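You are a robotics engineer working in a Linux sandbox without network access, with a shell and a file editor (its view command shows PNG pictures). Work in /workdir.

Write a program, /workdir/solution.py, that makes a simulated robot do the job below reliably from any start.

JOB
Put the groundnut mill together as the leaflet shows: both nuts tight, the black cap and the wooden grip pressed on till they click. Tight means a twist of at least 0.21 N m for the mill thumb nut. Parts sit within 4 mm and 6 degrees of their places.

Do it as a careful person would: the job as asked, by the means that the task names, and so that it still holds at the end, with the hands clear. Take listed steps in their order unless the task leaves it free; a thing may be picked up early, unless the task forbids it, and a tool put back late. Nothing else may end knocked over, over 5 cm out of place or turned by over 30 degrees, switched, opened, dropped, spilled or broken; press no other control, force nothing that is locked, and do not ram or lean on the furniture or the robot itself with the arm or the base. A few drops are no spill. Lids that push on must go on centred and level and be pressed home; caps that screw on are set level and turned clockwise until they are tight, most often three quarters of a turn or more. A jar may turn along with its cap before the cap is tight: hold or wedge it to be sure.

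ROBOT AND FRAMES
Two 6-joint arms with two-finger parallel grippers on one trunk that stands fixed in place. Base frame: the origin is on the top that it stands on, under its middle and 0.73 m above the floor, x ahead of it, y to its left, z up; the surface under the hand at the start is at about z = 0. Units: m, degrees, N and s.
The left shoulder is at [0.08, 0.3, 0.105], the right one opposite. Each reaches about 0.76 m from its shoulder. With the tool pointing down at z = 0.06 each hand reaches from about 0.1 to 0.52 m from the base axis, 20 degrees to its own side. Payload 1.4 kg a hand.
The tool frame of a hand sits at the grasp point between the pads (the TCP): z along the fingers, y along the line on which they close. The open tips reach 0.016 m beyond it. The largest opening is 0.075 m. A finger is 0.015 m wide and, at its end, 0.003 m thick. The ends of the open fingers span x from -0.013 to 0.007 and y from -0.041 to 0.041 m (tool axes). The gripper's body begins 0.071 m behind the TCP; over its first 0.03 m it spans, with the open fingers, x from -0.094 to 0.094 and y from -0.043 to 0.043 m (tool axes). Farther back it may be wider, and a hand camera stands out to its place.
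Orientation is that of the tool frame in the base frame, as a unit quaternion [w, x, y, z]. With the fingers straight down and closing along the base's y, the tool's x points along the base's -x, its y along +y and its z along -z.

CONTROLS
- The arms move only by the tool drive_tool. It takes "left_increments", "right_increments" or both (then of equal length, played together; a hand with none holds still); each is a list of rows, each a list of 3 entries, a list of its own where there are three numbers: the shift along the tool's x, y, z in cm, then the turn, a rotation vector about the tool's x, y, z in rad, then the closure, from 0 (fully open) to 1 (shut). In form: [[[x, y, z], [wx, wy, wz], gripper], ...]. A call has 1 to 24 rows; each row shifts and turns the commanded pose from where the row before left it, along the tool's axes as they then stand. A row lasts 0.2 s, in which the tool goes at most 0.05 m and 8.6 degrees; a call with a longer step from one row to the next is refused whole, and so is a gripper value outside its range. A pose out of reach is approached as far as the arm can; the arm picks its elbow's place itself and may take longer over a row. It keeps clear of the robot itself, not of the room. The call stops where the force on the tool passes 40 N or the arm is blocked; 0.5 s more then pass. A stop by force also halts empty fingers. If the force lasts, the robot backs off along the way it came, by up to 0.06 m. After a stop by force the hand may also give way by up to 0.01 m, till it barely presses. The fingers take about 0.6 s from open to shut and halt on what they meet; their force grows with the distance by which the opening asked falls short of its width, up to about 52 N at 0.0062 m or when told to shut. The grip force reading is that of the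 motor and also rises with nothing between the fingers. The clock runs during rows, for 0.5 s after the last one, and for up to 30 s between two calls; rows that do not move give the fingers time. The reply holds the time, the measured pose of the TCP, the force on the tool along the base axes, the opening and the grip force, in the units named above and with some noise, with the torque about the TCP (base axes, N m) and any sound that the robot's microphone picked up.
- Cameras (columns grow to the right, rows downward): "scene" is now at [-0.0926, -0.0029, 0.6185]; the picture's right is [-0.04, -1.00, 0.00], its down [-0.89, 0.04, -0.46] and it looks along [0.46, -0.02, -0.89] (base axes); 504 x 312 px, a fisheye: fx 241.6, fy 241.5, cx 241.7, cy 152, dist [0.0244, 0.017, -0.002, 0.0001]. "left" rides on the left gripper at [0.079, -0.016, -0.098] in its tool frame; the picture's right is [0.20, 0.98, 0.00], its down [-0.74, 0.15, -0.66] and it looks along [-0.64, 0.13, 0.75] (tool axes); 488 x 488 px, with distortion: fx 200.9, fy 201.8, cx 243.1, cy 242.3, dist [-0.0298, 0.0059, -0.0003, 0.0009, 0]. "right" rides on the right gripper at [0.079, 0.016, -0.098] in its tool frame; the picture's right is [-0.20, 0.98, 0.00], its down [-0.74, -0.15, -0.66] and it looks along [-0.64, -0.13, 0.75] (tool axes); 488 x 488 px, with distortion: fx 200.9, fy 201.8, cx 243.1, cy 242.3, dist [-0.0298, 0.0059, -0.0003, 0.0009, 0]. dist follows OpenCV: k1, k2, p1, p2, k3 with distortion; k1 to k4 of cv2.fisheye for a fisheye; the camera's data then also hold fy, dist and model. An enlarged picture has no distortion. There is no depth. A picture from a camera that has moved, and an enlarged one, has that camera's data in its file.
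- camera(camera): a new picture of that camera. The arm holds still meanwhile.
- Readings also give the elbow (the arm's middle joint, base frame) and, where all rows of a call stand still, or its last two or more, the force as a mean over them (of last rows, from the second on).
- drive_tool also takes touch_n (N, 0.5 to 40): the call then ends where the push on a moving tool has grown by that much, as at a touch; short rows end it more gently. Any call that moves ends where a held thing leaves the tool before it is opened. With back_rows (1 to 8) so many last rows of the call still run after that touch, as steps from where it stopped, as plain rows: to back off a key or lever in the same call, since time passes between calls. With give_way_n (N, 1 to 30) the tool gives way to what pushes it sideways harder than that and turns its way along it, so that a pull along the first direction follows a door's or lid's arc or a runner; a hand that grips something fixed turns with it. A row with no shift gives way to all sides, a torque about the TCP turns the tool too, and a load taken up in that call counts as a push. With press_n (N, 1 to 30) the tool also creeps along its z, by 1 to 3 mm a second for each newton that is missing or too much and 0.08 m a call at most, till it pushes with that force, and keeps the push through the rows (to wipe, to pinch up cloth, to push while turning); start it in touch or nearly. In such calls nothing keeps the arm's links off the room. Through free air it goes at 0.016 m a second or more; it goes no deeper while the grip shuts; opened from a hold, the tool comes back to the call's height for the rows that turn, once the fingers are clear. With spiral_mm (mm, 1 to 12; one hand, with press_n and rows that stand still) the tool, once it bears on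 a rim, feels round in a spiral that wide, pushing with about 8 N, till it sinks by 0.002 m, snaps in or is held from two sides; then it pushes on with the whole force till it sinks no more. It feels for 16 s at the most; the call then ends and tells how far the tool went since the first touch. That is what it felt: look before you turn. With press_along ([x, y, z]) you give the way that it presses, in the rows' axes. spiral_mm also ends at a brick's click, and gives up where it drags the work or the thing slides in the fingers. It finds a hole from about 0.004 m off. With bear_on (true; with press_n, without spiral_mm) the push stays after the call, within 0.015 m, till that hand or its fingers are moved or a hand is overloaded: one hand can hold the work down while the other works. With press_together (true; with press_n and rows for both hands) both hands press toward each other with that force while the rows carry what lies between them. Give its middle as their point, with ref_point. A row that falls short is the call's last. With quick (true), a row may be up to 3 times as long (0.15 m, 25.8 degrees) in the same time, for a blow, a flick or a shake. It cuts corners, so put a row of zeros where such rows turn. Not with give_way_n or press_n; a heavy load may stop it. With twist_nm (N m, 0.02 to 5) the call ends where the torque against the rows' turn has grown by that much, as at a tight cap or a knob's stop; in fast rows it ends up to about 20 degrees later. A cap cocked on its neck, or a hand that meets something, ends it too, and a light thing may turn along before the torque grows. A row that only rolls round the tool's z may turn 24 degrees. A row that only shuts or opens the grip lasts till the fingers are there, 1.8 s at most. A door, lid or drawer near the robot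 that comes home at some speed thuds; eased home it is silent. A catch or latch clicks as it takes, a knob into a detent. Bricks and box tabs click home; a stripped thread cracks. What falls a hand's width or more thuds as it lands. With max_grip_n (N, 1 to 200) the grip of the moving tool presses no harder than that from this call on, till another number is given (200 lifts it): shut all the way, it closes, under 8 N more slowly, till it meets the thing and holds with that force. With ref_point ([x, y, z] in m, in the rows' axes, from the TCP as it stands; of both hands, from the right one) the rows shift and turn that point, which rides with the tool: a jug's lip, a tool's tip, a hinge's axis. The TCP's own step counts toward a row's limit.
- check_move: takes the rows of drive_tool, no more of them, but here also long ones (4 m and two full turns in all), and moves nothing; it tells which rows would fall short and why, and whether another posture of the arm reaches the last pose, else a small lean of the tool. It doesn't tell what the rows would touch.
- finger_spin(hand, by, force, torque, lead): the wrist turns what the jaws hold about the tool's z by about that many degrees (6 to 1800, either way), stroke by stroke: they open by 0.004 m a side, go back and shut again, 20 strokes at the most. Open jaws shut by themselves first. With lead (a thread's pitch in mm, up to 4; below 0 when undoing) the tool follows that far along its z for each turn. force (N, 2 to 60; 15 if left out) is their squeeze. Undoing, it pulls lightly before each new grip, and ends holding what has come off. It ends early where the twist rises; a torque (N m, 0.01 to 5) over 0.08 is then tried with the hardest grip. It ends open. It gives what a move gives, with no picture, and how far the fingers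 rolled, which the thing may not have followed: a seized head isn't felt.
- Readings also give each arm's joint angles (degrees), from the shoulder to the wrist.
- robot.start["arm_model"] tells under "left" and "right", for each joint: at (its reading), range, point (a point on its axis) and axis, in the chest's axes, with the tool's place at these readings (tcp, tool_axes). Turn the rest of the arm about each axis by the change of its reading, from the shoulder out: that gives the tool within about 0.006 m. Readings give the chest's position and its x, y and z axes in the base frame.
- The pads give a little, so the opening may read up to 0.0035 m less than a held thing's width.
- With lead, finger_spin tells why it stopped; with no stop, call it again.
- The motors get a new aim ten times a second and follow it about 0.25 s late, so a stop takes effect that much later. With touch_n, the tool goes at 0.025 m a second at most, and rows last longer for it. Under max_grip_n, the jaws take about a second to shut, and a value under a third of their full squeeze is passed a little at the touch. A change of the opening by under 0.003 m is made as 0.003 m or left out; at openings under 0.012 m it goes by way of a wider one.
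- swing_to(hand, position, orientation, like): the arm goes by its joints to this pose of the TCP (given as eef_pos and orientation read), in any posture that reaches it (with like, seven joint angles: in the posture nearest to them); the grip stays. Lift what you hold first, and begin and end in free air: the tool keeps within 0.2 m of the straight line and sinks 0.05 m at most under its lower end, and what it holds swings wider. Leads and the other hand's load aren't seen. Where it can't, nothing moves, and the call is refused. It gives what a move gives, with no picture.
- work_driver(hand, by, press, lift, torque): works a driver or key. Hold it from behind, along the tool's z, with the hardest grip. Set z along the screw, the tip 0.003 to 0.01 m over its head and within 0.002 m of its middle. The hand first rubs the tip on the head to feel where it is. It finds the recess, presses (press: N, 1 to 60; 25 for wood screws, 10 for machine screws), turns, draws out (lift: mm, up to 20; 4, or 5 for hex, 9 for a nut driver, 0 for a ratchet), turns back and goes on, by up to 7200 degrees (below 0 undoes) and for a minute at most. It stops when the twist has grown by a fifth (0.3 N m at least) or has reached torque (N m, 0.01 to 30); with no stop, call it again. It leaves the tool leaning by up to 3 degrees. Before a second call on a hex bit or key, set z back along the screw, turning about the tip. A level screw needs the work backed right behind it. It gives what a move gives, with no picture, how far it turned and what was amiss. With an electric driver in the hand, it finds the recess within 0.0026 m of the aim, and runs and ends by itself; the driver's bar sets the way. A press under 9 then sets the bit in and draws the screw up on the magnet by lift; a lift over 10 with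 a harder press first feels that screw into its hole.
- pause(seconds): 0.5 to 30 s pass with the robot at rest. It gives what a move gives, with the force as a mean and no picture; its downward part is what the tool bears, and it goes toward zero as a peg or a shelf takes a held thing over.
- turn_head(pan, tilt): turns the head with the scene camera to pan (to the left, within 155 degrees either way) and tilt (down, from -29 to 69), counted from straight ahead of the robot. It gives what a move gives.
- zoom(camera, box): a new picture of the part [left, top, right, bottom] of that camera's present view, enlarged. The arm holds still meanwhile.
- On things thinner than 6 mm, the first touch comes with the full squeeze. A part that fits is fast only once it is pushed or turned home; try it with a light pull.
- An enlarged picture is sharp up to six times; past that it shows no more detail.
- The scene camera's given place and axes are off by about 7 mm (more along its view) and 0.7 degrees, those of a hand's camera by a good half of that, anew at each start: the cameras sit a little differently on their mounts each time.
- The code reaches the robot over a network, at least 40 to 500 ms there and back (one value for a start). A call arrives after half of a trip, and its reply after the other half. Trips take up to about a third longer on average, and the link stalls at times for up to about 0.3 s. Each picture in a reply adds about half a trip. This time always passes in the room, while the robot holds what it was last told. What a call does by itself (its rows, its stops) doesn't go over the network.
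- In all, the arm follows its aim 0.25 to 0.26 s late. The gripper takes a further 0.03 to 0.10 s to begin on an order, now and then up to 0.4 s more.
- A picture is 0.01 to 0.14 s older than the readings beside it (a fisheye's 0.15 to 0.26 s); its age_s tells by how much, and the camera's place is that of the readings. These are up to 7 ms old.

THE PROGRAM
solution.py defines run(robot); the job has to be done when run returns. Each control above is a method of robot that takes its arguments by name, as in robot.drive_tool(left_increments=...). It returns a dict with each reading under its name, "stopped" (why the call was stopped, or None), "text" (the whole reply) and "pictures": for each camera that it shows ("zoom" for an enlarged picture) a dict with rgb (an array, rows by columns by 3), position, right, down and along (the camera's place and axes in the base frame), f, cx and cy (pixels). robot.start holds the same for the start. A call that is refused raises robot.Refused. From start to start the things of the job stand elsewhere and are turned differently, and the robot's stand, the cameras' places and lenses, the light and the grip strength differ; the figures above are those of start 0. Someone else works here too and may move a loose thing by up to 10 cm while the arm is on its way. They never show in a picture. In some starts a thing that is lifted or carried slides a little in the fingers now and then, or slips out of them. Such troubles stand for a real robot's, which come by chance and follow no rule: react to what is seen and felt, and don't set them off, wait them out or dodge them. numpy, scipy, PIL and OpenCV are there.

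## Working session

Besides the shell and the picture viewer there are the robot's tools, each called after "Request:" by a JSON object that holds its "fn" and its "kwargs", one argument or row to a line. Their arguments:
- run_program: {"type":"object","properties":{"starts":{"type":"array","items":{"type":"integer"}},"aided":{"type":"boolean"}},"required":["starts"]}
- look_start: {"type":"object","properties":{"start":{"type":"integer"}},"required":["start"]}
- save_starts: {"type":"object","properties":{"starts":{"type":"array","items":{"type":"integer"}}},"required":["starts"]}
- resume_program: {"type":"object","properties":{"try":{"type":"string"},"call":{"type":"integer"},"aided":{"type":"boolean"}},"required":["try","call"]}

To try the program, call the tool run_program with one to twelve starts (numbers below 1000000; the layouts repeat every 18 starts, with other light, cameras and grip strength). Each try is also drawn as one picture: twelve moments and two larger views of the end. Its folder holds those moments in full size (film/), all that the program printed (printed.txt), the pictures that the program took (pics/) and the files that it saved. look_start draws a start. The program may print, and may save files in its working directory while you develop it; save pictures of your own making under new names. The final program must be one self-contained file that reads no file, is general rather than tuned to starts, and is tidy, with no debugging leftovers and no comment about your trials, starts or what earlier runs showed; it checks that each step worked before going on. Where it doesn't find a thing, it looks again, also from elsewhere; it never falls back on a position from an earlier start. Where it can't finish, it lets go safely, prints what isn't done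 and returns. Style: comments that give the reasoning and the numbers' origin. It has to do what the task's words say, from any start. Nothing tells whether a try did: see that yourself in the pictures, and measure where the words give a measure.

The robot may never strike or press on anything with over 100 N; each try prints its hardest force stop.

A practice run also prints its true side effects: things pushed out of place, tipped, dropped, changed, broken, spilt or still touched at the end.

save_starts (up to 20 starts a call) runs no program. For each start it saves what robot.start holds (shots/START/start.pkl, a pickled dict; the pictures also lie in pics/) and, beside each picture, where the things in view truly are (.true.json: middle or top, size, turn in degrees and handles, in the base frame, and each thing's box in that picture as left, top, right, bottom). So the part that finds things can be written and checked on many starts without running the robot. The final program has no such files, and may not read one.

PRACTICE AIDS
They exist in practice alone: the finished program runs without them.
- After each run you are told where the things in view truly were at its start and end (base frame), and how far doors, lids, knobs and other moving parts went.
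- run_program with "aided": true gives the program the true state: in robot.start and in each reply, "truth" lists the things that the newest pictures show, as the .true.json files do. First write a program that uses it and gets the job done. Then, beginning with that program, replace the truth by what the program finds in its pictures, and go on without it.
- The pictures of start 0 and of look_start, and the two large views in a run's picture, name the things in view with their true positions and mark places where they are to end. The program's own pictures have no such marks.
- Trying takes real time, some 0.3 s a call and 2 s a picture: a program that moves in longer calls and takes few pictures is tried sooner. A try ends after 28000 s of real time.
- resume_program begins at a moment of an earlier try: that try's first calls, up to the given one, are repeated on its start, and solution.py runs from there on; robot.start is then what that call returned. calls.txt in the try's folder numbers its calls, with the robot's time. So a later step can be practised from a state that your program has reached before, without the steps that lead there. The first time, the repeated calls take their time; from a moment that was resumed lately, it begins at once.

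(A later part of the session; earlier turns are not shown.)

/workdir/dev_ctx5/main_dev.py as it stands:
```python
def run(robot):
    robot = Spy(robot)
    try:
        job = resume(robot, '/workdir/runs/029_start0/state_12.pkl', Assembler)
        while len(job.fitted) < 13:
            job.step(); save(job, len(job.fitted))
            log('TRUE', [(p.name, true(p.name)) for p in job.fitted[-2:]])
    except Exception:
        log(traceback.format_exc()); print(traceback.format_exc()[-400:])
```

```bash
cd /workdir/dev; cat p8_table.py; cat harness.py main_dev.py main_x.py lg pic
```

```text
# ----------------------------------------------------------------------------
# What is where, and the moves that every step shares.
# ----------------------------------------------------------------------------
class Seat:
    """A part's place in the stand's frame (mm). On its way down the part passes `gates`:
    heights at which it meets a peg, each with the points of the part that must be on
    target there. It is let go `drop` above its place."""

    def __init__(self, name, height, gates, x=0, yaw=0, drop=2):
        self.name, self.height, self.release = name, height * MM, (height + drop) * MM
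        self.gates = [(z * MM, np.array(mouths) * MM) for z, mouths in gates]
        self.top = self.gates[0][0] if name != "hopper" else TIP * MM  # above this it is clear of the mill
        self.place = upright((x * MM, 0, height * MM), yaw * DEG)


BOSS, STUD, TIP = 62, 178, 217  # the heights of the boss, the studs and the seated spindle
BORE = [(0, 0, 0)]
# In the leaflet's order. The stand's x points to the left; the leaflet has the crank to the right.
# The hand does not fit down between the posts, so burrs and worm slide the last of their way.
SEATS = [Seat("bowl", 30, [(BOSS, BORE)]),
         Seat("spindle", 30, [(BOSS, BORE)]),
         Seat("lower burr", 62, [(TIP, BORE)], drop=70),
         Seat("upper burr", 77, [(TIP, BORE)], drop=55),
         Seat("worm", 98, [(TIP, BORE)], drop=34),
         Seat("hopper", 94, [(STUD - 26, [(-POST, 0, 26), (POST, 0, 26)])]),
         Seat("bridge", 146, [(TIP, BORE), (STUD, [(-POST, 0, 0), (POST, 0, 0)])]),
         Seat("nut", 160, [(STUD, BORE)], x=POST, drop=8),
         Seat("nut", 160, [(STUD, BORE)], x=-POST, drop=8),
         Seat("collar", 160, [(TIP, BORE)]),
         Seat("crank", 190, [(TIP, BORE)], yaw=180),
         Seat("cap", 204.5, [(TIP, BORE)]),
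         Seat("grip", 204.5, [(231, BORE)], x=-PIN)]
SPINDLE, CRANK, CAP, GRIP = 1, 10, 11, 12
DROOPING = SEATS[CRANK].place @ pose((0, 0, 0.9 * MM), spins(1, 2.6 * DEG))  # the crank in its play, under the cap

PARK = np.array([0, 130, 75, 40, 0, 0]) * DEG  # folded up and back, out of the head's view
BENCH = np.array([0.04, -0.45]), np.array([0.68, 0.62])  # all of the table that the arms reach
STAND_SKIN = skin_of(STAND, 4 * MM)


def tucking(arm):
    """The way from the parking pose to one in which the arm has turned its shoulder to the
    back. That makes room for the other hand at its foot. It turns inwards, standing tall, but with the
    wrist 0.1 m off the shoulder's axis: any nearer, and that joint's friction reads as a great force."""
    back = -170 * np.sign(arm.linkage.base[1])
    return [PARK] + list(np.array([[0, 100, 44, -50, 0, 0], [back, 100, 44, -50, 0, 0], [back, 92, 30, -35, 0, 0]]) * DEG)


def is_tucked(arm):
    return abs(arm.q[0]) > 150 * DEG


def is_parked(arm):
    return is_tucked(arm) or np.abs(arm.q - PARK).max() < 4 * DEG


def at_foot(arm, part):
    return length((part.middle - arm.linkage.base)[:2]) < 0.15


class Part:
    def __init__(self, name, T):
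        self.name, self.kind, self.T = name, KINDS[name], T
        self.reach = None  # how well a hand will get at it when its turn comes, once that is known
        self.staged = 0  # how often it has been set down on the table
        self.fall = 0.0  # how far above its seat it left the fingers
        self.doubted = False  # whether a hand's camera has tried the other ways in which it might lie

    @property
    def middle(self):
        return carry(self.T, self.kind.middle)

    @property
    def toppled(self):
        return abs(self.T[2, 2] - rests_of(self.name)[0][2, 2]) > 0.2

    @property
    def is_low(self):
        """Whether it is a small part that has fallen over."""
        return self.toppled and self.T[2, 2] < 0.9 and self.name != "hopper"

    def is_like(self, other):
        """Whether both are of a kind and lie in the same way on the same spot."""
        return (self.kind is other.kind and length(self.middle - other.middle) < 0.012
                and angle_between(self.T[:3, 2], other.T[:3, 2]) < 20 * DEG)


class Hold:
    """A part in a hand. T is the part's pose in tool axes as last seen, `gripped` that
    which it had when the fingers closed or when it had last clearly slid."""

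    def __init__(self, arm, part, grasp, T):
        self.arm, self.part, self.grasp, self.T, self.gripped = arm, part, grasp, T, T
        self.threaded = False  # whether it is on its peg

    @property
    def pose(self):
        return self.arm.tool @ self.T

    @property
    def empty(self):
        """The pads give, so a held part reads about 1.5 mm narrower than it is."""
        return abs(self.arm.opening + 1.5 * MM - self.grasp.width) > 4.5 * MM

    def as_on_table(self):
        """The grasp that it will have once it rests on the table."""
        swung = length(turn_of(self.T @ self.grasp.tool)) > 15 * DEG
        return self.grasp.as_held(inverse(self.grasp.tool) if swung else self.T)

    def tool_for(self, goal):
        return goal @ inverse(self.T)

    def point(self, of_part=(0, 0, 0)):
        return carry(self.T, of_part)


def on_table(name, T):
    """The pose T, raised or lowered until the part just touches the table."""
    return shifted(T, -carry(T, KINDS[name].skin)[:, 2].min() * UP)


def settled(name, T):
    """The pose into which a part tips when it is let go at T."""
    tip = min((np.arccos(rest[2, 2]) - angle_between(T[:3, 2], UP) for rest in rests_of(name)), key=abs)
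    return on_table(name, turned_about(T, tip * unit(np.cross(UP, T[:3, 2])), carry(T, KINDS[name].middle)))


@functools.cache
def rests_of(name):
    """The poses in which a part may rest on the table, the usual one first. They are tilts,
    and for the hopper, which rolls on its cone until an ear touches, spins too."""
    tilts = {"spindle": (0, 90), "upper burr": (0, 90, 180), "worm": (0, 90), "collar": (0, 90), "cap": (0, 90, 180),
             "nut": (0, 90, 45, 180), "grip": (86.7, 0)}.get(name, (0,))
    turns = [spins(1, tilt * DEG) for tilt in tilts]
    if name == "hopper":
        turns += [spins(0, 49.2 * DEG) @ spins(2, spin * DEG) for spin in (0, -10, 10, -20, 20, -30, 30)]
    return [on_table(name, pose(axes=R)) for R in turns]


class Table:
    def __init__(self, robot):
        self.robot, self.sounds = robot, []
        self.arms = [Arm(robot, "left", self.sounds), Arm(robot, "right", self.sounds)]
        self.stand = self.head = self.left_edge = self.hold = None
        self.loose, self.fitted, self.clutter = [], [], np.zeros((0, 3))
        self.lost = []  # parts as they were thought to be when they turned out not to be there
        self.fixtures = None  # the clutter as it was at first
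        self.daring = 0.0  # added to every merit while nothing can be planned with the usual margins
        self.blind = 0  # how many times running a hand's camera has not made out the stand

    def parts(self, but=()):
        """The parts at rest."""
        return [p for p in self.fitted + self.loose if p not in but and not (self.hold and p is self.hold.part)]

    def scene(self, *but):
        """Everything at rest with a known shape and place."""
        return [(STAND, self.stand)] + [(p.kind.solids, p.T) for p in self.parts(but)]

    def load(self):
        """The held part as a scene."""
        return [(self.hold.part.kind.solids, self.hold.pose)] if self.hold else []

    def named(self, name):
        return [p for p in self.loose if p.name == name]

    def other(self, arm):
        return self.arms[arm is self.arms[0]]

    def space(self, arm, but=(), more=()):
        """What is in an arm's way, less some parts (the first being the one it is to take) and with some more."""
        other = self.other(arm)
        rest = tucking(other)[-1] if is_tucked(other) or but and at_foot(other, but[0]) else PARK
        # The wall is 85 mm beyond the table's edge. A rail stands out 60 mm from it, 0.3 m up.
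        rail = [(x, self.left_edge + 0.018, z) for x in np.arange(-0.4, 0.7, 0.01) for z in (0.28, 0.3, 0.32)]
        return Space(np.vstack([carry(self.stand, STAND_SKIN), self.clutter, rail]
                               + [carry(p.T, p.kind.skin) for p in self.parts(but) + list(more)]),
                     self.left_edge + 0.08, robot_rods(other.linkage, rest), self.daring)

    # ---- looking with the head

    def head_zoom(self, box):
        reply = self.robot.zoom(camera="scene", box=box)
        self.arms[0].listen(reply)
        return reply["pictures"]["zoom"]

    def second_eye(self, arm):
        """The head's view of the mill and the held part, set right by the stand. It tells
        what a hand's camera shows worst: how far things are along its line of sight."""
        points = [carry(self.stand, hull_of(STAND[2:])), carry(self.stand, [[0, 0, 0.26]])]
        view = View(self.head_zoom(self.head.box_around(np.vstack(points))), self.head.eye)
        T, support = locate(view, STAND, self.stand, self.scene()[1:] + self.load() + [arm.hand()],
                            (1.5 * MM, 0.1 * DEG), 6 * MM)
        if support > 0.35:
            view.eye = self.stand @ inverse(T) @ view.eye
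        return view

    def head_view(self):
        """The head's view of the whole table."""
        pixels = self.head.project(grid(*BENCH, 0.1))
        low = np.maximum(pixels.min(0), 0)
        high = np.minimum(pixels.max(0) + 10, [self.head.width, self.head.height])
        side = 134  # enlarged nearly four times, a pixel is under a millimetre
        lefts, tops = (np.linspace(a, b - side, int(np.ceil((b - a - 8) / (side - 8)))).astype(int).tolist()
                       for a, b in zip(low, high))
        return View(stitched([self.head_zoom([x, y, x + side, y + side]) for x in lefts for y in tops]), self.head.eye)

    def find_stand(self, view):
        """Finds the stand, and corrects the head camera so that it stands level on z = 0."""
        if self.stand is None:
            starts = [(T, 0.015) for _, T in search(view, Colours(view), KINDS["plate"], np.eye(4), *BENCH, [])[:3]]
        else:  # where it was, and else as far round about as someone may have moved it
            starts = [(shifted(self.stand, by), 0.04) for by in sorted(grid([-0.07] * 2, [0.07] * 2, 0.07), key=length)]
        solids = STAND + [Placed(p.kind.solids, inverse(self.stand) @ p.T) for p in self.fitted]
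        fits = [(None, 0.0)]
        for rough, reach in starts:
            slid = sorted((slide_to_edges(view, solids, turned_about(rough, UP * a * DEG, rough[:3, 3]), [], reach)
                           for a in range(-12, 13, 2)), key=lambda start: -start[1])
            fits += [fit([view], solids, T, [], (reach, [0.7 * DEG, 0.7 * DEG, 10 * DEG]), rough)[:2] for T, _ in slid[:3]]
            T, support = max(fits, key=lambda f: f[1])
            if support > 0.42:
                break
        if len(fits) == 1 or support < 0.35:
            raise Trouble("the stand does not show")
        level = upright([*T[:2, 3], 0], np.pi / 2 + wrap(yaw_of(T) - np.pi / 2, np.pi))
        if self.stand is None:
            view.eye = self.head.eye = upright(level[:3, 3], yaw_of(T)) @ inverse(T) @ view.eye
        elif np.abs(carry(level, hull_of(STAND)) - carry(self.stand, hull_of(STAND))).max() < 8 * MM:
            return
        for part in self.fitted:
            part.T = level @ inverse(self.stand) @ part.T
        self.stand = level
        for arm in self.arms:
            arm.at_mill = None

    def survey(self):
        """Parks the arms and finds the parts still to be fitted, and all else that is in the way."""
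        for arm in self.arms:
            self.park(arm)
        view = self.head_view()
        self.find_stand(view)
        colours = Colours(view)
        self.forget(*[p for p in self.parts(self.fitted) if self.has_gone(view, colours, p)])
        self.identify(view, colours, *BENCH)
        self.map_clutter(view, colours)
        if self.fixtures is None:
            self.fixtures = cKDTree(self.clutter)

    def forget(self, *parts):
        self.loose, self.lost = [p for p in self.loose if p not in parts], self.lost + list(parts)

    def has_gone(self, view, colours, part):
        """Whether bare table shows where the part was. The slim spindle goes with its holder."""
        if part.name == "spindle" and part.T[2, 2] > 0.9:
            return all(self.has_gone(view, colours, holder) for holder in self.named("holder"))
        pixels = view.project(carry(part.T, part.kind.core))
        return view.pick(colours.table & ~colours.blank, pixels, False).mean() > 0.3

    def missing(self, name):
        wanted = 1 if name == "holder" else sum(seat.name == name for seat in SEATS[len(self.fitted):])
        return wanted - len(self.named(name))

    def identify(self, view, colours, low, high, hidden=()):
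        """Looks for the missing parts between two corners on the table. Large and brightly
        coloured things come first: they then explain their share of the picture."""
        for name in ("holder", "bowl", "hopper", "crank", "bridge", "nut", "grip", "upper burr",
                     "lower burr", "collar", "worm", "cap", "spindle"):
            count, found = self.missing(name), []
            # Nothing lies toppled before the work begins. The standing spindle goes with its holder.
            for rest in rests_of(name)[name == "spindle":1 if self.fixtures is None else None] * (count > 0):
                found += [(score, Part(name, T)) for score, T in
                          search(view, colours, KINDS[name], rest, low, high, self.scene() + list(hidden), count)]
            for holder in self.named("holder") * (name == "spindle" and count > 0):
                part = Part(name, shifted(holder.T, 6 * MM * UP))
                support = fit([view], part.kind.solids, part.T, self.scene() + list(hidden), (2 * MM, 1 * DEG))[1]
                found.append((1.2 if self.fixtures is None else 0.6 + 1.5 * support, part))
            for score, part in sorted(((score - self.doubt(part), part) for score, part in found), key=lambda f: -f[0]):
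                if score > 0.9 and self.missing(name) > 0 and all(length(p.middle - part.middle) > 0.015 for p in self.loose):
                    self.loose.append(part)

    def doubt(self, part):
        """What speaks against a find: that it was looked for there in vain, or that it
        is toppled, above all where something else has stood from the first."""
        doubt = 0.25 * sum(part.is_like(other) for other in self.lost)
        if part.toppled:
            doubt += 0.1 if self.fixtures.query(part.middle)[0] > 0.008 else 0.6
        return doubt

    def map_clutter(self, view, colours):
        """Whatever is neither table nor a known thing is taken to be as big as it could
        be: a column on each spot, as high as the picture stays covered above it."""
        links = [([Lathe([(0, -70), (70, -35), (70, 35), (0, 70)])], pose(centre)) for arm in self.arms
< truncated lines 294-416 >
...               if length((arm.tool - before)[:3, 3]) < 3 * MM:
                    break
            support *= min(len(visible_edges(view, mill, self.stand, others)[0]) / 100, 1)  # few edges fit anywhere
            found.append((support, arm.tool, view))
            if support > 0.52:
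                break
        support, tool, view = max(found, key=lambda f: f[0])
        self.blind = self.blind + 1 if support < 0.42 else 0
        if self.blind:
            arm.is_at(*guess)
            arm.at_mill = None
            raise Trouble(f"the {arm.side} hand's camera does not make out the stand")
        arm.is_at(tool)
        arm.learn(2 * MM, 0.5 * DEG)
        arm.at_mill = arm.tool, arm.q
        return view

    def look_around(self, name):
        """Searches for a part with the hands' cameras: first where the head cannot see,
        and near where it was last. Each look takes in a patch beyond the fingertips."""
        spots = grid(BENCH[0], (BENCH[1][0], self.left_edge), 0.025) + 0.01 * UP
        spots = spots[cKDTree(carry(self.stand, STAND_SKIN)).query(spots)[0] > 0.012]

        def in_sight(eye, points):
            return first_hit(self.scene(), eye, unit(points - eye)) > np.linalg.norm(points - eye, axis=1)
        last = [p.middle for p in self.lost if p.name == name][-1:] or [self.stand[:3, 3]]
        odds = np.exp(-np.linalg.norm((spots - last[0])[:, :2], axis=1) / 0.12)
        odds[in_sight(self.head.eye[:3, 3], spots)] *= 0.2
        looks = []
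        for arm in self.arms:
            tools = spread_out(arm, (0.17, 0.24, 0.31, 0.38, 0.45), ((0.08, 0), (0.13, 5), (0.19, 15)), (-50, 0, 50))
            # Each search draws other places to look from.
            tools = tools[(arm.linkage.slack(arm.joints(tools)) > 5 * DEG) & (np.random.random(len(tools)) < 0.6)]
            for tool in tools[self.space(arm).clearance(arm, arm.joints(tools), WIDEST) > 0.02]:
                eye = carry(tool, arm.mount[:3, 3])
                seen = np.flatnonzero((unit(spots - eye) @ tool[:3, :3] @ unit([-0.6, 0, 0.8]) > np.cos(24 * DEG))
                                      & (np.linalg.norm(spots - eye, axis=1) < 0.42))
                looks.append((arm, tool, seen[in_sight(eye, spots[seen])]))
        for _ in range(12):
            arm, tool, seen = max(looks, key=lambda look: odds[look[2]].sum())
            odds[seen] *= 0.15
            self.bring_out(arm)
            self.travel(arm, tool, WIDEST)
            view = arm.look(around(spots[seen], 0.02))
            self.identify(view, Colours(view), spots[seen].min(0) - 0.02, spots[seen].max(0) + 0.02, [arm.hand()])
            if self.named(name):
                return
        raise Trouble(f"the {name} does not show")


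# ======================= development harness (not in the final file)
import pickle, time, os, sys, traceback
np.set_printoptions(linewidth=200, suppress=True, precision=2)
LOG = open('log.txt', 'w')
def log(*a):
    print(f'[{Count.n}]', *a, file=LOG, flush=True)
class Count:
    n = 0
    last = -1
    arm = None
    truth = []
NAMES = {'bowl': 'paste bowl', 'spindle': 'mill spindle', 'worm': 'feed worm', 'hopper': 'mill hopper', 'bridge': 'bridge bar', 'collar': 'spacer collar', 'crank': 'mill crank', 'nut': 'mill thumb nut', 'cap': 'spindle cap', 'grip': 'crank grip', 'lower burr': 'lower burr', 'upper burr': 'upper burr'}
def true(name):
    return ' '.join(f"{[round(c * 1000) for c in t['centre']]} yaw {t['yaw']:.0f} tilt {t['tilt']}" for t in Count.truth if t['name'] == NAMES[name])
class Spy:
    def __init__(s, r): s.r = r; s.start = r.start; s.Refused = r.Refused
    def __getattr__(s, k):
        f = getattr(s.r, k)
        def g(**kw):
            out = f(**kw); Count.n += 1
            if out.get('truth'):
                tr = out['truth']; Count.truth = tr['things'] if isinstance(tr, dict) else tr
            if k == 'zoom' and 'heard' in out['text']: log('   zoom heard', out['text'].partition('heard:')[2].partition('\n')[0])
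            if k == 'drive_tool':
                h = 'left' if 'left_increments' in kw else 'right'
                extra = [l for l in out['text'].split('\n') if not l.startswith(('stops so far', 'left_', 'right_', 'time_s', 'chest', 'head pan', 'left joints', 'right joints'))]
                log('   drive', h[0], len(kw[h + '_increments']), {a: b for a, b in kw.items() if 'incr' not in a} or '', np.array(out[h + '_eef_pos']) * 1000,
                    'F', np.round(out[h + '_wrist_force']).astype(int), 'M', np.array(out[h + '_wrist_torque']), 'o %.1f' % (out[h + '_opening'] * 1000), 'g %.0f' % out[h + '_grip_force'], (out['stopped'] or '').split(';')[0][15:], ' '.join(extra).split('stopped in row')[0][:200])
            return out
        return g
def overlay(view, scene, others=()):
    im = view.rgb.copy()
    for i, (s, T) in enumerate(scene):
        p, a = visible_edges(view, s, T, [x for j, x in enumerate(scene) if j != i] + list(others), 7)
        for u in (view.project(p) if len(p) else []): cv2.circle(im, tuple(np.round(u * 16).astype(int)), 12, (0, 255, 0), -1, cv2.LINE_AA, 4)
    return im
DUMP = open('views.pkl', 'wb')
def report(who, view, solids, T, sup, P, others, pivot):
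    m = hull_of(solids).mean(0) if pivot is None else pivot
    name = next((k for k, v in KINDS.items() if v.solids is solids), 'stand' if solids[0] is STAND[0] else 'peg')
    log('   ', who, name, 'sup %.2f' % sup, 'd', (carry(T, m) - carry(P, m)) * 1000, 'r', turn_of(T @ inverse(P)) / DEG)
    cv2.imwrite(f'f{Count.n:04d}_{who}_{name.replace(" ", "")}.jpg', overlay(view, [(solids, T)], others)[..., ::-1])
    nm = lambda s: next((k for k, v in KINDS.items() if v.solids is s), None) or ('stand' if s[0] is STAND[0] else 'spindle' if len(s) < 3 else (abs(s[1].top[0, 1]) + 0.0006) * 2)
    pickle.dump(dict(n=Count.n, who=who, name=name, png=cv2.imencode('.png', view.rgb)[1], focal=view.focal, centre=view.centre, eye=view.eye, T=T, sup=sup, P=P, arm=Count.arm,
                     others=[(nm(s), X) for s, X in others], truth=Count.truth), DUMP); DUMP.flush()
def caller():
    who = sys._getframe(2)
    while who.f_code.co_name.startswith('<'): who = who.f_back
    return who.f_code.co_name
_fit = fit
def fit(views, solids, T, others=(), spread=(5 * MM, 3 * DEG), prior=None, reach=4 * MM, pivot=None):
    out = _fit(views, solids, T, others, spread, prior, reach, pivot)
    if caller() not in ('judged', 'find_stand', 'locate', 'get_bearings', 'rise_of', 'see_hexagon'):
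        report(caller(), views[0], solids, out[0], out[1], T if prior is None else prior, others, pivot)
    return out
_locate = locate
def locate(view, solids, T, others, spread, reach, pivot=None, wide=False):
    out = _locate(view, solids, T, others, spread, reach, pivot, wide)
    report(caller(), view, solids, out[0], out[1], T, others, pivot); return out
_travel = Table.travel
def travel(s, arm, goal, gap=None):
    t = time.time(); _travel(s, arm, goal, gap); log('travel', arm.side, 'q', np.round(arm.q / DEG), 't %.1f' % (time.time() - t))
Table.travel = travel
def wrap_method(cls, name, after):
    f = getattr(cls, name)
    def g(s, *a, **k):
        out = f(s, *a, **k); after(s, out, *a); return out
    setattr(cls, name, g)
def _obs(s, T, *a):
    p = s.hold.part
    log('  OBS', p.name, (T[:3, 3] - s.stand[:3, 3]) * 1000, 'lean', T[:2, 2] / DEG, 'yaw %.1f' % (yaw_of(T) / DEG), 'TRUE', true(p.name))
wrap_method(Fitter, 'observe', _obs)
_take = Fitter.take_hold
def take(s, part, m):
    T = m.source @ m.grasp.start; Z = m.target @ m.grasp.tool
    f = lambda T: 'head %.0f tilt %.0f' % (np.arctan2(-T[0, 1], T[1, 1]) / DEG, np.arccos(-T[2, 2]) / DEG)
    log('=== TAKE', part.name, m.arm.side, 'merit %.2f' % m.merit, 'at', part.middle * 1000, f(T), '->', f(Z), 'pt', m.grasp.point * 1000, 'twist %.0f' % (m.twist / DEG), 'skew %.0f' % (length(turn_of(inverse(m.grasp.start) @ m.grasp.tool)) / DEG), 'SEAT' if m.seat else m.target[:2, 3] * 1000); return _take(s, part, m)
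Fitter.take_hold = take
wrap_method(Fitter, 'see_peg', lambda s, d, *a: log('  PEG', d * 1000, 'TRUE', true('spindle')))
wrap_method(Fitter, 'lower', lambda s, ok, goal, *a: log('  LOWERED', ok, '%.1f' % ((s.hold.pose - goal)[2, 3] / MM)))
def _rise(s, r, arm, part, *a):
    if r is None: return log('  RISE', part.name, 'ABSENT', 'TRUE', true(part.name))
    log('  RISE', part.name, '%.1f' % (r / MM), 'sup %.2f' % edge_strengths(Count.view, part.kind.solids, shifted(part.T, r * UP), s.scene(part) + [arm.hand()]).mean(), 'TRUE', true(part.name))
    cv2.imwrite(f'f{Count.n:04d}_inspect.jpg', overlay(Count.view, [(part.kind.solids, shifted(part.T, r * UP))], s.scene(part))[..., ::-1])
wrap_method(Fitter, 'rise_of', _rise)
wrap_method(Assembler, 'see_handle', lambda s, T, arm: log('  HANDLE', (inverse(arm.tool) @ T @ [PIN * MM, 0, 0.0356, 1])[:3] / MM, turn_of(inverse(s.stand @ SEATS[CRANK].place) @ T) / DEG, true('crank')))
wrap_method(Assembler, 'see_hexagon', lambda s, o: log('  HEX %.0f' % (yaw_of(s.fitted[1].T) / DEG), true('spindle')))
wrap_method(Assembler, 'widest_swivel', lambda s, o, n: log('SWIVEL', o[0].side, len(o[1]) * 7, '%.0f' % (np.arccos(-o[1][0, 2, 2]) / DEG)))
wrap_method(Assembler, 'best_fork', lambda s, o, *a: log('FORK', o[0].side, len(o[1]), 'astray %.0f' % (s.astray / DEG), 'head %.0f tilt %.0f' % (np.arctan2(-o[1][0][0, 1], o[1][0][1, 1]) / DEG, np.arccos(-o[1][0][2, 2]) / DEG)))
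wrap_method(Arm, 'learn', lambda s, o, *a: log('   learn', s.side, s.offsets / DEG, s.drift * 1000, turn_of(s.bias) / DEG))
def _surv(s, o):
    log('SURVEY', s.stand[:2, 3] * 1000, [(p.name, np.round(p.middle[:2] * 1000).astype(int).tolist()) for p in s.loose])
    log('TRUTH', [(t['name'], [round(c * 1000) for c in t['centre']], t['tilt']) for t in Count.truth])
wrap_method(Table, 'survey', _surv)
def _head(s, v, *a):
    pickle.dump(dict(rgb=v.rgb, focal=v.focal, centre=v.centre, eye=v.eye, truth=Count.truth), open(f'head{Count.n:04d}.pkl', 'wb'))
wrap_method(Table, 'head_view', _head); wrap_method(Table, 'second_eye', _head)
wrap_method(Table, 'centre_frame', lambda s, o: log('CENTRED', s.stand[:2, 3] * 1000, [a.drift * 1000 for a in s.arms]))
_print = print
def print(*a, **k):
    if 'file' not in k and a and str(a[0]).startswith('Mishap'):
        log('TROUBLE', *a[1:], '' if isinstance(a[1], Trouble) else traceback.format_exc()); return _print(Count.n, str(a[1])[:60], end='; ')
    _print(*a, **k)
_look = Arm.look
def look(s, *a):
    Count.view = _look(s, *a); Count.arm = (s.side, s.q.copy(), s.linkage.tool(s.q), s.mount, s.opening); return Count.view
Arm.look = look
wrap_method(Arm, 'send', lambda s, o, *a: log('   sag', (s.aim - s.q) / DEG, 'q', s.q / DEG))
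def pack(job):
    P = lambda p: p and (p.name, p.T)
    arms = [{k: v for k, v in a.__dict__.items() if k not in ('robot', 'linkage', 'reply', 'lens')} for a in job.arms]
    d = {k: v for k, v in job.__dict__.items() if k not in ('robot', 'arms', 'loose', 'fitted', 'hold', 'head', 'move', 'mishaps', 'lost')}
    lens = lambda v: {k: x for k, x in v.__dict__.items() if k not in ('rgb', 'log')}
    return dict(d=d, arms=arms, links=[a.linkage.__dict__ for a in job.arms], lenses=[lens(a.lens) for a in job.arms], loose=[P(p) for p in job.loose], fitted=[P(p) for p in job.fitted], head=lens(job.head), n=Count.n)
def unpack(S, robot, cls):
    def make(c, d):
        o = c.__new__(c); o.__dict__.update(d); return o
    job = make(cls, S['d']); job.robot = robot; job.hold = None; job.sounds = []
    job.arms = [make(Arm, dict(a, robot=robot, sounds=job.sounds, linkage=make(Linkage, k), lens=make(View, l))) for a, k, l in zip(S['arms'], S['links'], S['lenses'])]
    job.loose = [Part(*p) for p in S['loose']]; job.fitted = [Part(*p) for p in S['fitted']]
    job.head = make(View, S['head'])
    job.mishaps = []
    for k, v in dict(lost=[], blind=0, daring=0.0, fixtures=cKDTree(job.clutter)).items(): job.__dict__.setdefault(k, v)
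    job.sounds += ["snap"] * (len(job.fitted) > CAP)
    for a in job.arms:
        if not hasattr(a, 'offsets'):
            a.offsets = np.zeros(6); a.sightings = []; a.bias, a.drift = a.at_mill; a.at_mill = None
    Count.n = S['n']; return job
def save(job, tag):
    pickle.dump(pack(job), open(f'state_{tag}.pkl', 'wb')); log('#### saved', tag, 'cpu %.0f' % time.process_time())
def resume(robot, path, cls):
    return unpack(pickle.load(open(path, 'rb')), robot, cls)
def run(robot):
    robot = Spy(robot)
    try:
        job = Assembler(robot); job.begin()
        for step in range(len(job.fitted), 13):
            job.do_step(step); save(job, step + 1)
        for arm in job.arms: job.park(arm)
        print('DONE')
    except Exception:
        log(traceback.format_exc()); print('FAILED at', len(job.fitted))
import glob
def run(robot):
    robot = Spy(robot)
    try:
        # the saved state whose call has this time
        now = robot.start['time_s']; found = []
        for d in sorted(glob.glob('/workdir/runs/04[1-9]_*') + glob.glob('/workdir/runs/05*')):
            if not os.path.exists(d + '/calls.txt') or not os.path.exists(d + '/log.txt'): continue
            times = {int(l.split()[0]): float(l.split()[1]) for l in open(d + '/calls.txt') if l.split()[0].isdigit()}
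            for l in open(d + '/log.txt'):
                if '#### saved' in l:
                    n = int(l[1:l.index(']')])
                    if n in times and abs(times[n] - now) < 3:
                        S = pickle.load(open(f"{d}/state_{l.split()[3]}.pkl", 'rb')); k = Linkage.__new__(Linkage); k.__dict__.update(S['links'][0])
                        err = sum(length(Linkage.tool(type('L', (Linkage,), {'__init__': lambda s, d: s.__dict__.update(d)})(L), a['q'])[:3, 3] - robot.start[a['side'] + '_eef_pos']) for L, a in zip(S['links'], S['arms']))
                        found.append((err, f"{d}/state_{l.split()[3]}.pkl"))
        path = min(found)[1]; print(path[14:], end=' ')
        job = resume(robot, path, Assembler)
        for step in range(len(job.fitted), int(os.environ.get('LAST', 13))):
            job.do_step(step); save(job, step + 1)
        for arm in job.arms: job.park(arm)
        print('DONE')
    except Exception:
        log(traceback.format_exc()); print('FAILED', traceback.format_exc()[-300:])
#!/bin/bash
# lg RUN [from] [to] [grep -v pattern]
d=$(ls -d /workdir/runs/$1* | head -1)
awk -F'[][]' -v a=${2:-0} -v b=${3:-99999} '$2+0>=a && $2+0<=b' $d/log.txt | grep -Ev "${4:-  drive|get_bearings|see_hold|travel|   sag}" | sed 's/  */ /g' | cut -c1-${W:-170}
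#!/usr/bin/env python
# pic RUN size cols pattern...
import sys,glob,cv2
sys.path.insert(0,'/workdir/dev'); from mont import mont
d=sorted(glob.glob('/workdir/runs/'+sys.argv[1]+'*'))[0]
fs=[f for p in sys.argv[4:] for f in sorted(glob.glob(d+'/'+p+'*'))]
mont([cv2.imread(f)[...,::-1] for f in fs],int(sys.argv[3]),int(sys.argv[2]),'/tmp/m.png',[f.split('/')[-1][:-4] for f in fs]); print(len(fs))
```

```bash
cd /workdir/dev; W=170 ./lg 042_start53 735 800 | head -150; ls ../runs/042_start53/ | grep -E "077[0-9]" | head -30
```

```text
[745] learn left [ 0.15 -0.22 -0.13 0.36 1.36 2.14] [ 0.04 -2.2 2.45] [ 0.03 -0.11 -0.02]
[746] see_handle peg sup 0.72 d [ 3.56 0.55 -1.19] r [-0.79 0.06 3.19]
[746] see_handle peg sup 0.73 d [ 2.56 0.81 -0.11] r [ 0. -0.01 4.03]
[746] see_handle peg sup 0.35 d [ 1.52 -3.16 1.5 ] r [-1.26 -0.1 5.94]
[746] see_handle peg sup 0.72 d [2.21 0.82 0.08] r [ 0.12 0.03 -1.75]
[746] HANDLE [-86.99 -76.22 94.95] [ 0.02 2.6 -0.1 ] [407, 23, 209] yaw -90 tilt 3
[746] === TAKE grip right merit 0.73 at [ 247.87 -150.74 13.38] head -8 tilt 13 -> head -20 tilt 74 pt [ 0. 0. 20.] twist 0 skew 0 SEAT
[750] sight grip sup 0.79 d [-6.31 -1.55 2.5 ] r [-0. -0. 0.58]
[750] learn right [ 0.04 0.11 0.2 -1.96 1.61 -0.21] [ 3.61 0.6 -1.6 ] [-0.32 -0.05 0. ]
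[752] sight grip sup 0.80 d [ 1.17 0.03 -0.28] r [-0.02 -0.12 0.01]
[752] learn right [ 0.03 0.11 0.19 -1.95 1.61 -0.22] [ 2.51 0.59 -1.34] [-0.31 0.06 0. ]
[754] sight grip sup 0.74 d [ 0.73 -0.59 -1.77] r [ 0.08 0.58 -0.32]
[754] learn right [ 0.03 0.13 0.12 -1.87 1.62 -0.22] [1.56 1.13 0.01] [-0.3 -0.52 0. ]
[767] learn right [-0.27 -0.02 -0.02 -1.81 1.73 -0.53] [-7.28 5.63 -1.15] [ 1.8 -0.17 -0.05]
[767] OBS grip [ -4.65 -87.04 243. ] lean [-0.45 -0.34] yaw -21.6 TRUE [403, -20, 271] yaw 169 tilt 1
[770] learn right [-0.34 -0.15 -0.12 -1.81 1.58 -0.63] [-9.46 6.77 -0.52] [ 1.26 -0.85 -0.36]
[771] second_eye stand sup 0.68 d [-0.11 -0.12 0.71] r [ 0.05 0.09 -0.05]
[771] see_peg crank sup 0.54 d [ 0.59 -0.34 -0.44] r [-0.17 -0.34 2.15]
[771] see_peg crank sup 0.52 d [ 0.64 -0.44 -0.32] r [-0.18 -0.14 2.26]
[771] PEG [ 3.97 -1.91 -3.54] TRUE [406, 70, 124] yaw -91 tilt 1
[771] OBS grip [ -4.26 -91.17 239.98] lean [-0.59 0.69] yaw -19.0 TRUE [409, -26, 264] yaw 171 tilt 1
[776] learn right [-0.44 -0.15 -0.15 -1.74 1.69 -0.71] [-8.72 6.84 0.17] [ 1.64 -0.24 -0.2 ]
[777] second_eye stand sup 0.68 d [-0.07 -0.13 0.66] r [ 0.05 0.08 -0.05]
[777] see_peg crank sup 0.54 d [ 0.85 -1.01 -0.42] r [-0.2 -0.13 2.69]
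[777] see_peg crank sup 0.54 d [ 0.85 -1.02 -0.42] r [-0.19 -0.12 2.7 ]
[777] PEG [ 5.26 -2.52 -3.5 ] TRUE [406, 70, 124] yaw -91 tilt 1
[777] OBS grip [ -0.62 -94.29 234.27] lean [ 0.89 -0.44] yaw -20.2 TRUE [413, -30, 259] yaw 171 tilt 2
[780] learn right [-0.51 -0.2 -0.25 -1.64 1.72 -0.8 ] [-11.02 10.16 2.92] [ 5.06 -0.11 -1.21]
[781] second_eye stand sup 0.68 d [-0.08 -0.12 0.7 ] r [ 0.05 0.09 -0.05]
[781] see_peg crank sup 0.52 d [ 0.89 -0.61 -0.14] r [ 0.61 -0.18 2.25]
[781] see_peg crank sup 0.52 d [ 0.81 -0.54 -0.05] r [ 0.69 -0.06 2.25]
[781] PEG [ 4.54 -2.65 -4.61] TRUE [406, 69, 124] yaw -88 tilt 1
[781] OBS grip [ -2.57 -92.66 230.58] lean [2.29 2.94] yaw -23.6 TRUE [414, -30, 251] yaw 170 tilt 2
[783] learn right [-0.54 -0.19 -0.23 -1.65 1.76 -0.82] [-10.02 9.98 1.73] [ 5.93 0.52 -0.97]
[784] second_eye stand sup 0.68 d [-0.07 -0.12 0.69] r [ 0.05 0.09 -0.05]
[784] see_peg crank sup 0.51 d [ 0.6 0.22 -0.34] r [0.88 0.06 1.33]
[784] see_peg crank sup 0.51 d [ 0.62 0.21 -0.3 ] r [0.86 0.15 1.35]
[784] PEG [ 2.98 -2.05 -5.15] TRUE [406, 69, 124] yaw -88 tilt 1
[784] OBS grip [ -1.71 -93.98 234.66] lean [3.38 2.01] yaw -24.3 TRUE [413, -30, 255] yaw 170 tilt 2
[788] learn right [-0.84 -0.37 -0.46 -1.49 1.8 -1.11] [-13.92 11.84 1.35] [6.66 0.18 0.23]
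[789] second_eye stand sup 0.67 d [-0.08 -0.12 0.74] r [ 0.04 0.08 -0.04]
[789] see_peg crank sup 0.60 d [ 0.56 -1.07 -0.03] r [ 1.35 -0.23 2.81]
[789] see_peg crank sup 0.60 d [ 0.53 -0.97 -0.01] r [ 1.36 -0.24 2.75]
[789] PEG [ 5. -3.45 -5.69] TRUE [406, 69, 124] yaw -88 tilt 1
[789] OBS grip [ -3.84 -92.26 234.23] lean [-0.56 -0.09] yaw -20.7 TRUE [412, -31, 255] yaw 175 tilt 2
[794] learn right [-0.81 -0.35 -0.43 -1.5 1.77 -1.08] [-14.98 11.13 1.12] [ 6.8 -0.28 0.38]
[795] second_eye stand sup 0.65 d [-0.08 -0.13 0.77] r [ 0.04 0.07 -0.03]
[795] see_peg crank sup 0.59 d [ 0.57 -0.73 0.02] r [1.32 0. 2.45]
[795] see_peg crank sup 0.57 d [ 0.58 -0.72 -0.04] r [ 1.23 -0.01 2.43]
[795] PEG [ 4.69 -3.2 -5.6 ] TRUE [406, 69, 124] yaw -88 tilt 1
[795] OBS grip [ -0.2 -94.37 235.02] lean [-0.48 -0.16] yaw -19.6 TRUE [417, -32, 256] yaw 177 tilt 2
[797] learn right [-0.82 -0.39 -0.49 -1.48 1.78 -1.09] [-13.87 10.02 2.07] [6.35 0.91 0.21]
[798] second_eye stand sup 0.66 d [-0.1 -0.12 0.78] r [ 0.04 0.07 -0.03]
[798] see_peg crank sup 0.59 d [ 0.61 -0.69 -0.06] r [1.35 0.42 2.3 ]
[798] see_peg crank sup 0.58 d [ 0.58 -0.59 -0.03] r [1.39 0.38 2.24]
[798] PEG [ 4.74 -3.19 -5.75] TRUE [406, 69, 124] yaw -88 tilt 1
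[798] OBS grip [ 1.32 -94.12 229.8 ] lean [0.57 0.45] yaw -19.0 TRUE [418, -31, 251] yaw 177 tilt 1
[800] learn right [-0.81 -0.43 -0.53 -1.47 1.76 -1.09] [-14.84 10.64 3.09] [ 6.95 0.88 -0.26]
f0770_get_bearings_stand.jpg
f0771_second_eye_stand.jpg
f0771_see_hold_grip.jpg
f0771_see_peg_crank.jpg
f0776_get_bearings_stand.jpg
f0777_second_eye_stand.jpg
f0777_see_hold_grip.jpg
f0777_see_peg_crank.jpg
f0779_get_bearings_stand.jpg
head0771.pkl
head0777.pkl
```

```bash
cd /workdir/dev; sed -n 290,420p p8_table.py; ./pic 042_start53 700 2 f0770_get f0771_see_peg f0771_second f0771_see_hold
```

```text
    def map_clutter(self, view, colours):
        """Whatever is neither table nor a known thing is taken to be as big as it could
        be: a column on each spot, as high as the picture stays covered above it."""
        links = [([Lathe([(0, -70), (70, -35), (70, 35), (0, 70)])], pose(centre)) for arm in self.arms
                 for centre in np.vstack([arm_balls(arm.linkage, arm.q)[:5], arm.linkage.base])]
        plates = [([box(-55, 55, -125, 125, 0, 20)], pose(arm.linkage.base * [1, 1, 0])) for arm in self.arms]
        known = silhouette(view, self.scene() + links + plates, 5) | colours.blank
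        spots = grid(BENCH[0] - [0, 0.1], BENCH[1] + 0.08, 0.008)
        on_table = view.pick(colours.table & ~colours.blank, view.project(spots), False)
        # The table ends at the first wide gap in its green; the rail beyond it mirrors some, too.
        rows, counts = np.unique(spots[on_table & (spots[:, 0] > 0.2) & (spots[:, 1] > 0), 1], return_counts=True)
        rows = rows[counts > 4]
        self.left_edge = float(rows[np.argmax(np.r_[np.diff(rows), 1] > 0.04)])
        strange = cv2.morphologyEx((~colours.table & ~known).astype(np.uint8), cv2.MORPH_OPEN, np.ones((3, 3))) > 0
        spots = spots[spots[:, 1] < self.left_edge - 0.012]
        # Well behind the stand there are only the leaflets, which lean back by 25 degrees or so.
        lean = np.where(spots[:, 0] > self.stand[0, 3] + 0.16, np.tan(18 * DEG), 0)
        columns = spots[:, None] + np.arange(0, 0.28, 0.008)[:, None] * (UP + lean[:, None, None] * [1, 0, 0])
        pixels = view.project(columns)
        covered = view.pick(strange, pixels, False)
        standing = np.cumprod(covered | ~view.inside(pixels) | view.pick(known, pixels, True), 1) > 0
        standing &= np.cumsum(covered[:, ::-1] | ~view.inside(pixels)[:, ::-1], 1)[:, ::-1] > 0
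        self.clutter = columns[standing & covered[:, :1]]

    # ---- moving

    def load_points(self, arm):
        return self.hold.point(skin_of(self.hold.part.kind.solids, 0.012)) if self.hold and self.hold.arm is arm else None

    def travel(self, arm, goal, gap=None):
        """Takes the arm through free air to a tool pose or to joint angles. Empty
        fingers get the given `gap`: if it is narrower before, and else afterwards."""
        goal = arm.joints(goal) if np.ndim(goal) == 2 else goal
        if arm.linkage.slack(goal) < 0:
            raise Trouble(f"a pose is out of the {arm.side} arm's reach")
        if is_tucked(arm):
            self.sweep(arm, tucking(arm)[::-1])
        load, nodes = self.load_points(arm), [arm.q, goal]
        gap = arm.gap if gap is None or load is not None else gap
        if self.stand is not None:
            nodes = self.space(arm).route(arm, goal, min(arm.opening, gap or WIDEST), load)
        self.sweep(arm, nodes, min(gap, arm.gap))
        arm.set_gap(gap)

    def sweep(self, arm, nodes, gap=None):
        """Takes the joints from node to node, easing in and out of each leg."""
        path = []
        for a, b in zip(nodes, nodes[1:]):
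            step = inverse(arm.tools(a)) @ arm.tools(b)
            count = int(max(length(step[:3, 3]) / 0.028, np.abs(b - a).max() / (5 * DEG))) + 3
            path += [a + (b - a) * (1 - np.cos(np.pi * (n + 1) / count)) / 2 for n in range(count)]
        stopped = arm.follow(path, gap)
        if stopped:
            raise Trouble(f"the {arm.side} arm was stopped on its way: {stopped}")
        arm.aim = arm.q + np.clip(arm.aim - arm.q, -arm.SAG, arm.SAG)

    def park(self, arm, tucked=False):
        if not is_parked(arm):
            self.travel(arm, PARK)
        if tucked and not is_tucked(arm):
            self.sweep(arm, tucking(arm))

    def vantage(self, arm, room):
        """Goes to a place, `room` clear of things, from which the hand's camera sees the whole mill."""
        heading = np.arctan2(*(self.stand[:2, 3] - arm.linkage.base[:2])[::-1])
        back = np.array([np.cos(heading), np.sin(heading), 0])
        views = np.array([pose(self.stand[:3, 3] - d * back + z * UP, hand_axes(heading, t * DEG))
                          for d in (0.07, 0.11, 0.15, 0.2, 0.25, 0.31) for z, t in ((0.26, 32), (0.22, 25), (0.17, 18))])
        q = arm.joints(views)
        gap = max(arm.gap, 0.04)  # it looks between the fingers, too
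        free = np.minimum(self.space(arm).clearance(arm, np.nan_to_num(q), gap, self.load_points(arm)), room)
        self.travel(arm, views[np.argmax(np.where(arm.linkage.slack(q) > 4 * DEG, free, -1))], gap)

    def bring_out(self, arm, part=None):
        """Only one arm is out at a time. Its first move is to get its bearings."""
        self.park(self.other(arm), part and at_foot(self.other(arm), part))
        if arm.at_mill is None:
            self.vantage(arm, 0.04)
            self.get_bearings(arm)
        arm.is_at(*arm.at_mill)

    def centre_frame(self):
        """The head camera's given place is some 10 mm off, and so is all that it has seen. What both
        arms find when they get their bearings is that error; it matters close to the robot itself."""
        for arm in self.arms:
            with contextlib.suppress(Trouble):
                self.bring_out(arm)
        sighted = [arm for arm in self.arms if arm.at_mill]
        by = pose(-sum(arm.drift / len(sighted) for arm in sighted) * np.array([1, 1, 0]))
        self.stand, self.head.eye, self.clutter = by @ self.stand, by @ self.head.eye, carry(by, self.clutter)
        self.fixtures, self.left_edge = cKDTree(self.clutter), self.left_edge + by[1, 3]
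        for part in self.loose:
            part.T = by @ part.T
        for arm in sighted:
            arm.sightings = [(q, by @ T, errors) for q, T, errors in arm.sightings]
            arm.at_mill = by @ arm.at_mill[0], arm.at_mill[1]
            arm.is_at(*arm.at_mill)

    def stand_in_view(self, arm, tool):
        """The share of the stand that lies within the 100 degrees of the hand's camera."""
        return np.mean(unit(carry(inverse(tool @ arm.mount) @ self.stand, STAND_SKIN))[:, 2] > np.cos(50 * DEG))

    def get_bearings(self, arm, also=()):
        """Corrects the arm's readings by how its camera sees the stand and the parts that sit firmly on it.
        A true fit has a support of 0.5 to 0.7, a false one about 0.3. Returns the picture, which shows `also` too."""
        # From a level hand, or one over the crank, little but the top of the mill shows.
        top = arm.tool[2, 2] > -0.6 or self.stand_in_view(arm, arm.tool) < 0.12
        firm = [p for p in self.parts(self.loose)
                if p.name in ("bowl", "hopper", "bridge") + ("nut", "collar", "crank", "cap", "grip") * bool(top)]
        mill = STAND + [Placed(p.kind.solids, inverse(self.stand) @ p.T) for p in firm]
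        rest = [(p.kind.solids, p.T) for p in self.parts(firm)]
        guess, found = (arm.tool, arm.q), []
        for roll in (None, 0, -5, 5)[arm.at_mill is None:]:
            arm.is_at(*guess)
            view = arm.look(np.vstack([carry(self.stand, hull_of(mill) * (1.1 if roll is None else 1.5))]
                                      + [carry(T, hull_of(solids)) for solids, T in self.load() + list(also)]))
            for attempt in range(5):
                others, before = rest + [arm.hand()] + self.load(), arm.tool
                if roll is not None and not attempt:
                    start = turned_about(self.stand, view.eye[:3, 2] * roll * DEG, self.stand[:3, 3] + 0.08 * UP)
                    T, support = locate(view, mill, start, others, (0.025, 5 * DEG), 0.036, wide=True)
                else:
                    T, support = locate(view, mill, self.stand, others, (6 * MM, 1.5 * DEG), 0.012,
                                        carry(inverse(self.stand), before[:3, 3]))
                arm.is_at(self.stand @ inverse(T) @ before)
                view.eye = arm.tool @ arm.mount
                if length((arm.tool - before)[:3, 3]) < 3 * MM:
                    break
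            support *= min(len(visible_edges(view, mill, self.stand, others)[0]) / 100, 1)  # few edges fit anywhere
            found.append((support, arm.tool, view))
            if support > 0.52:
4
```

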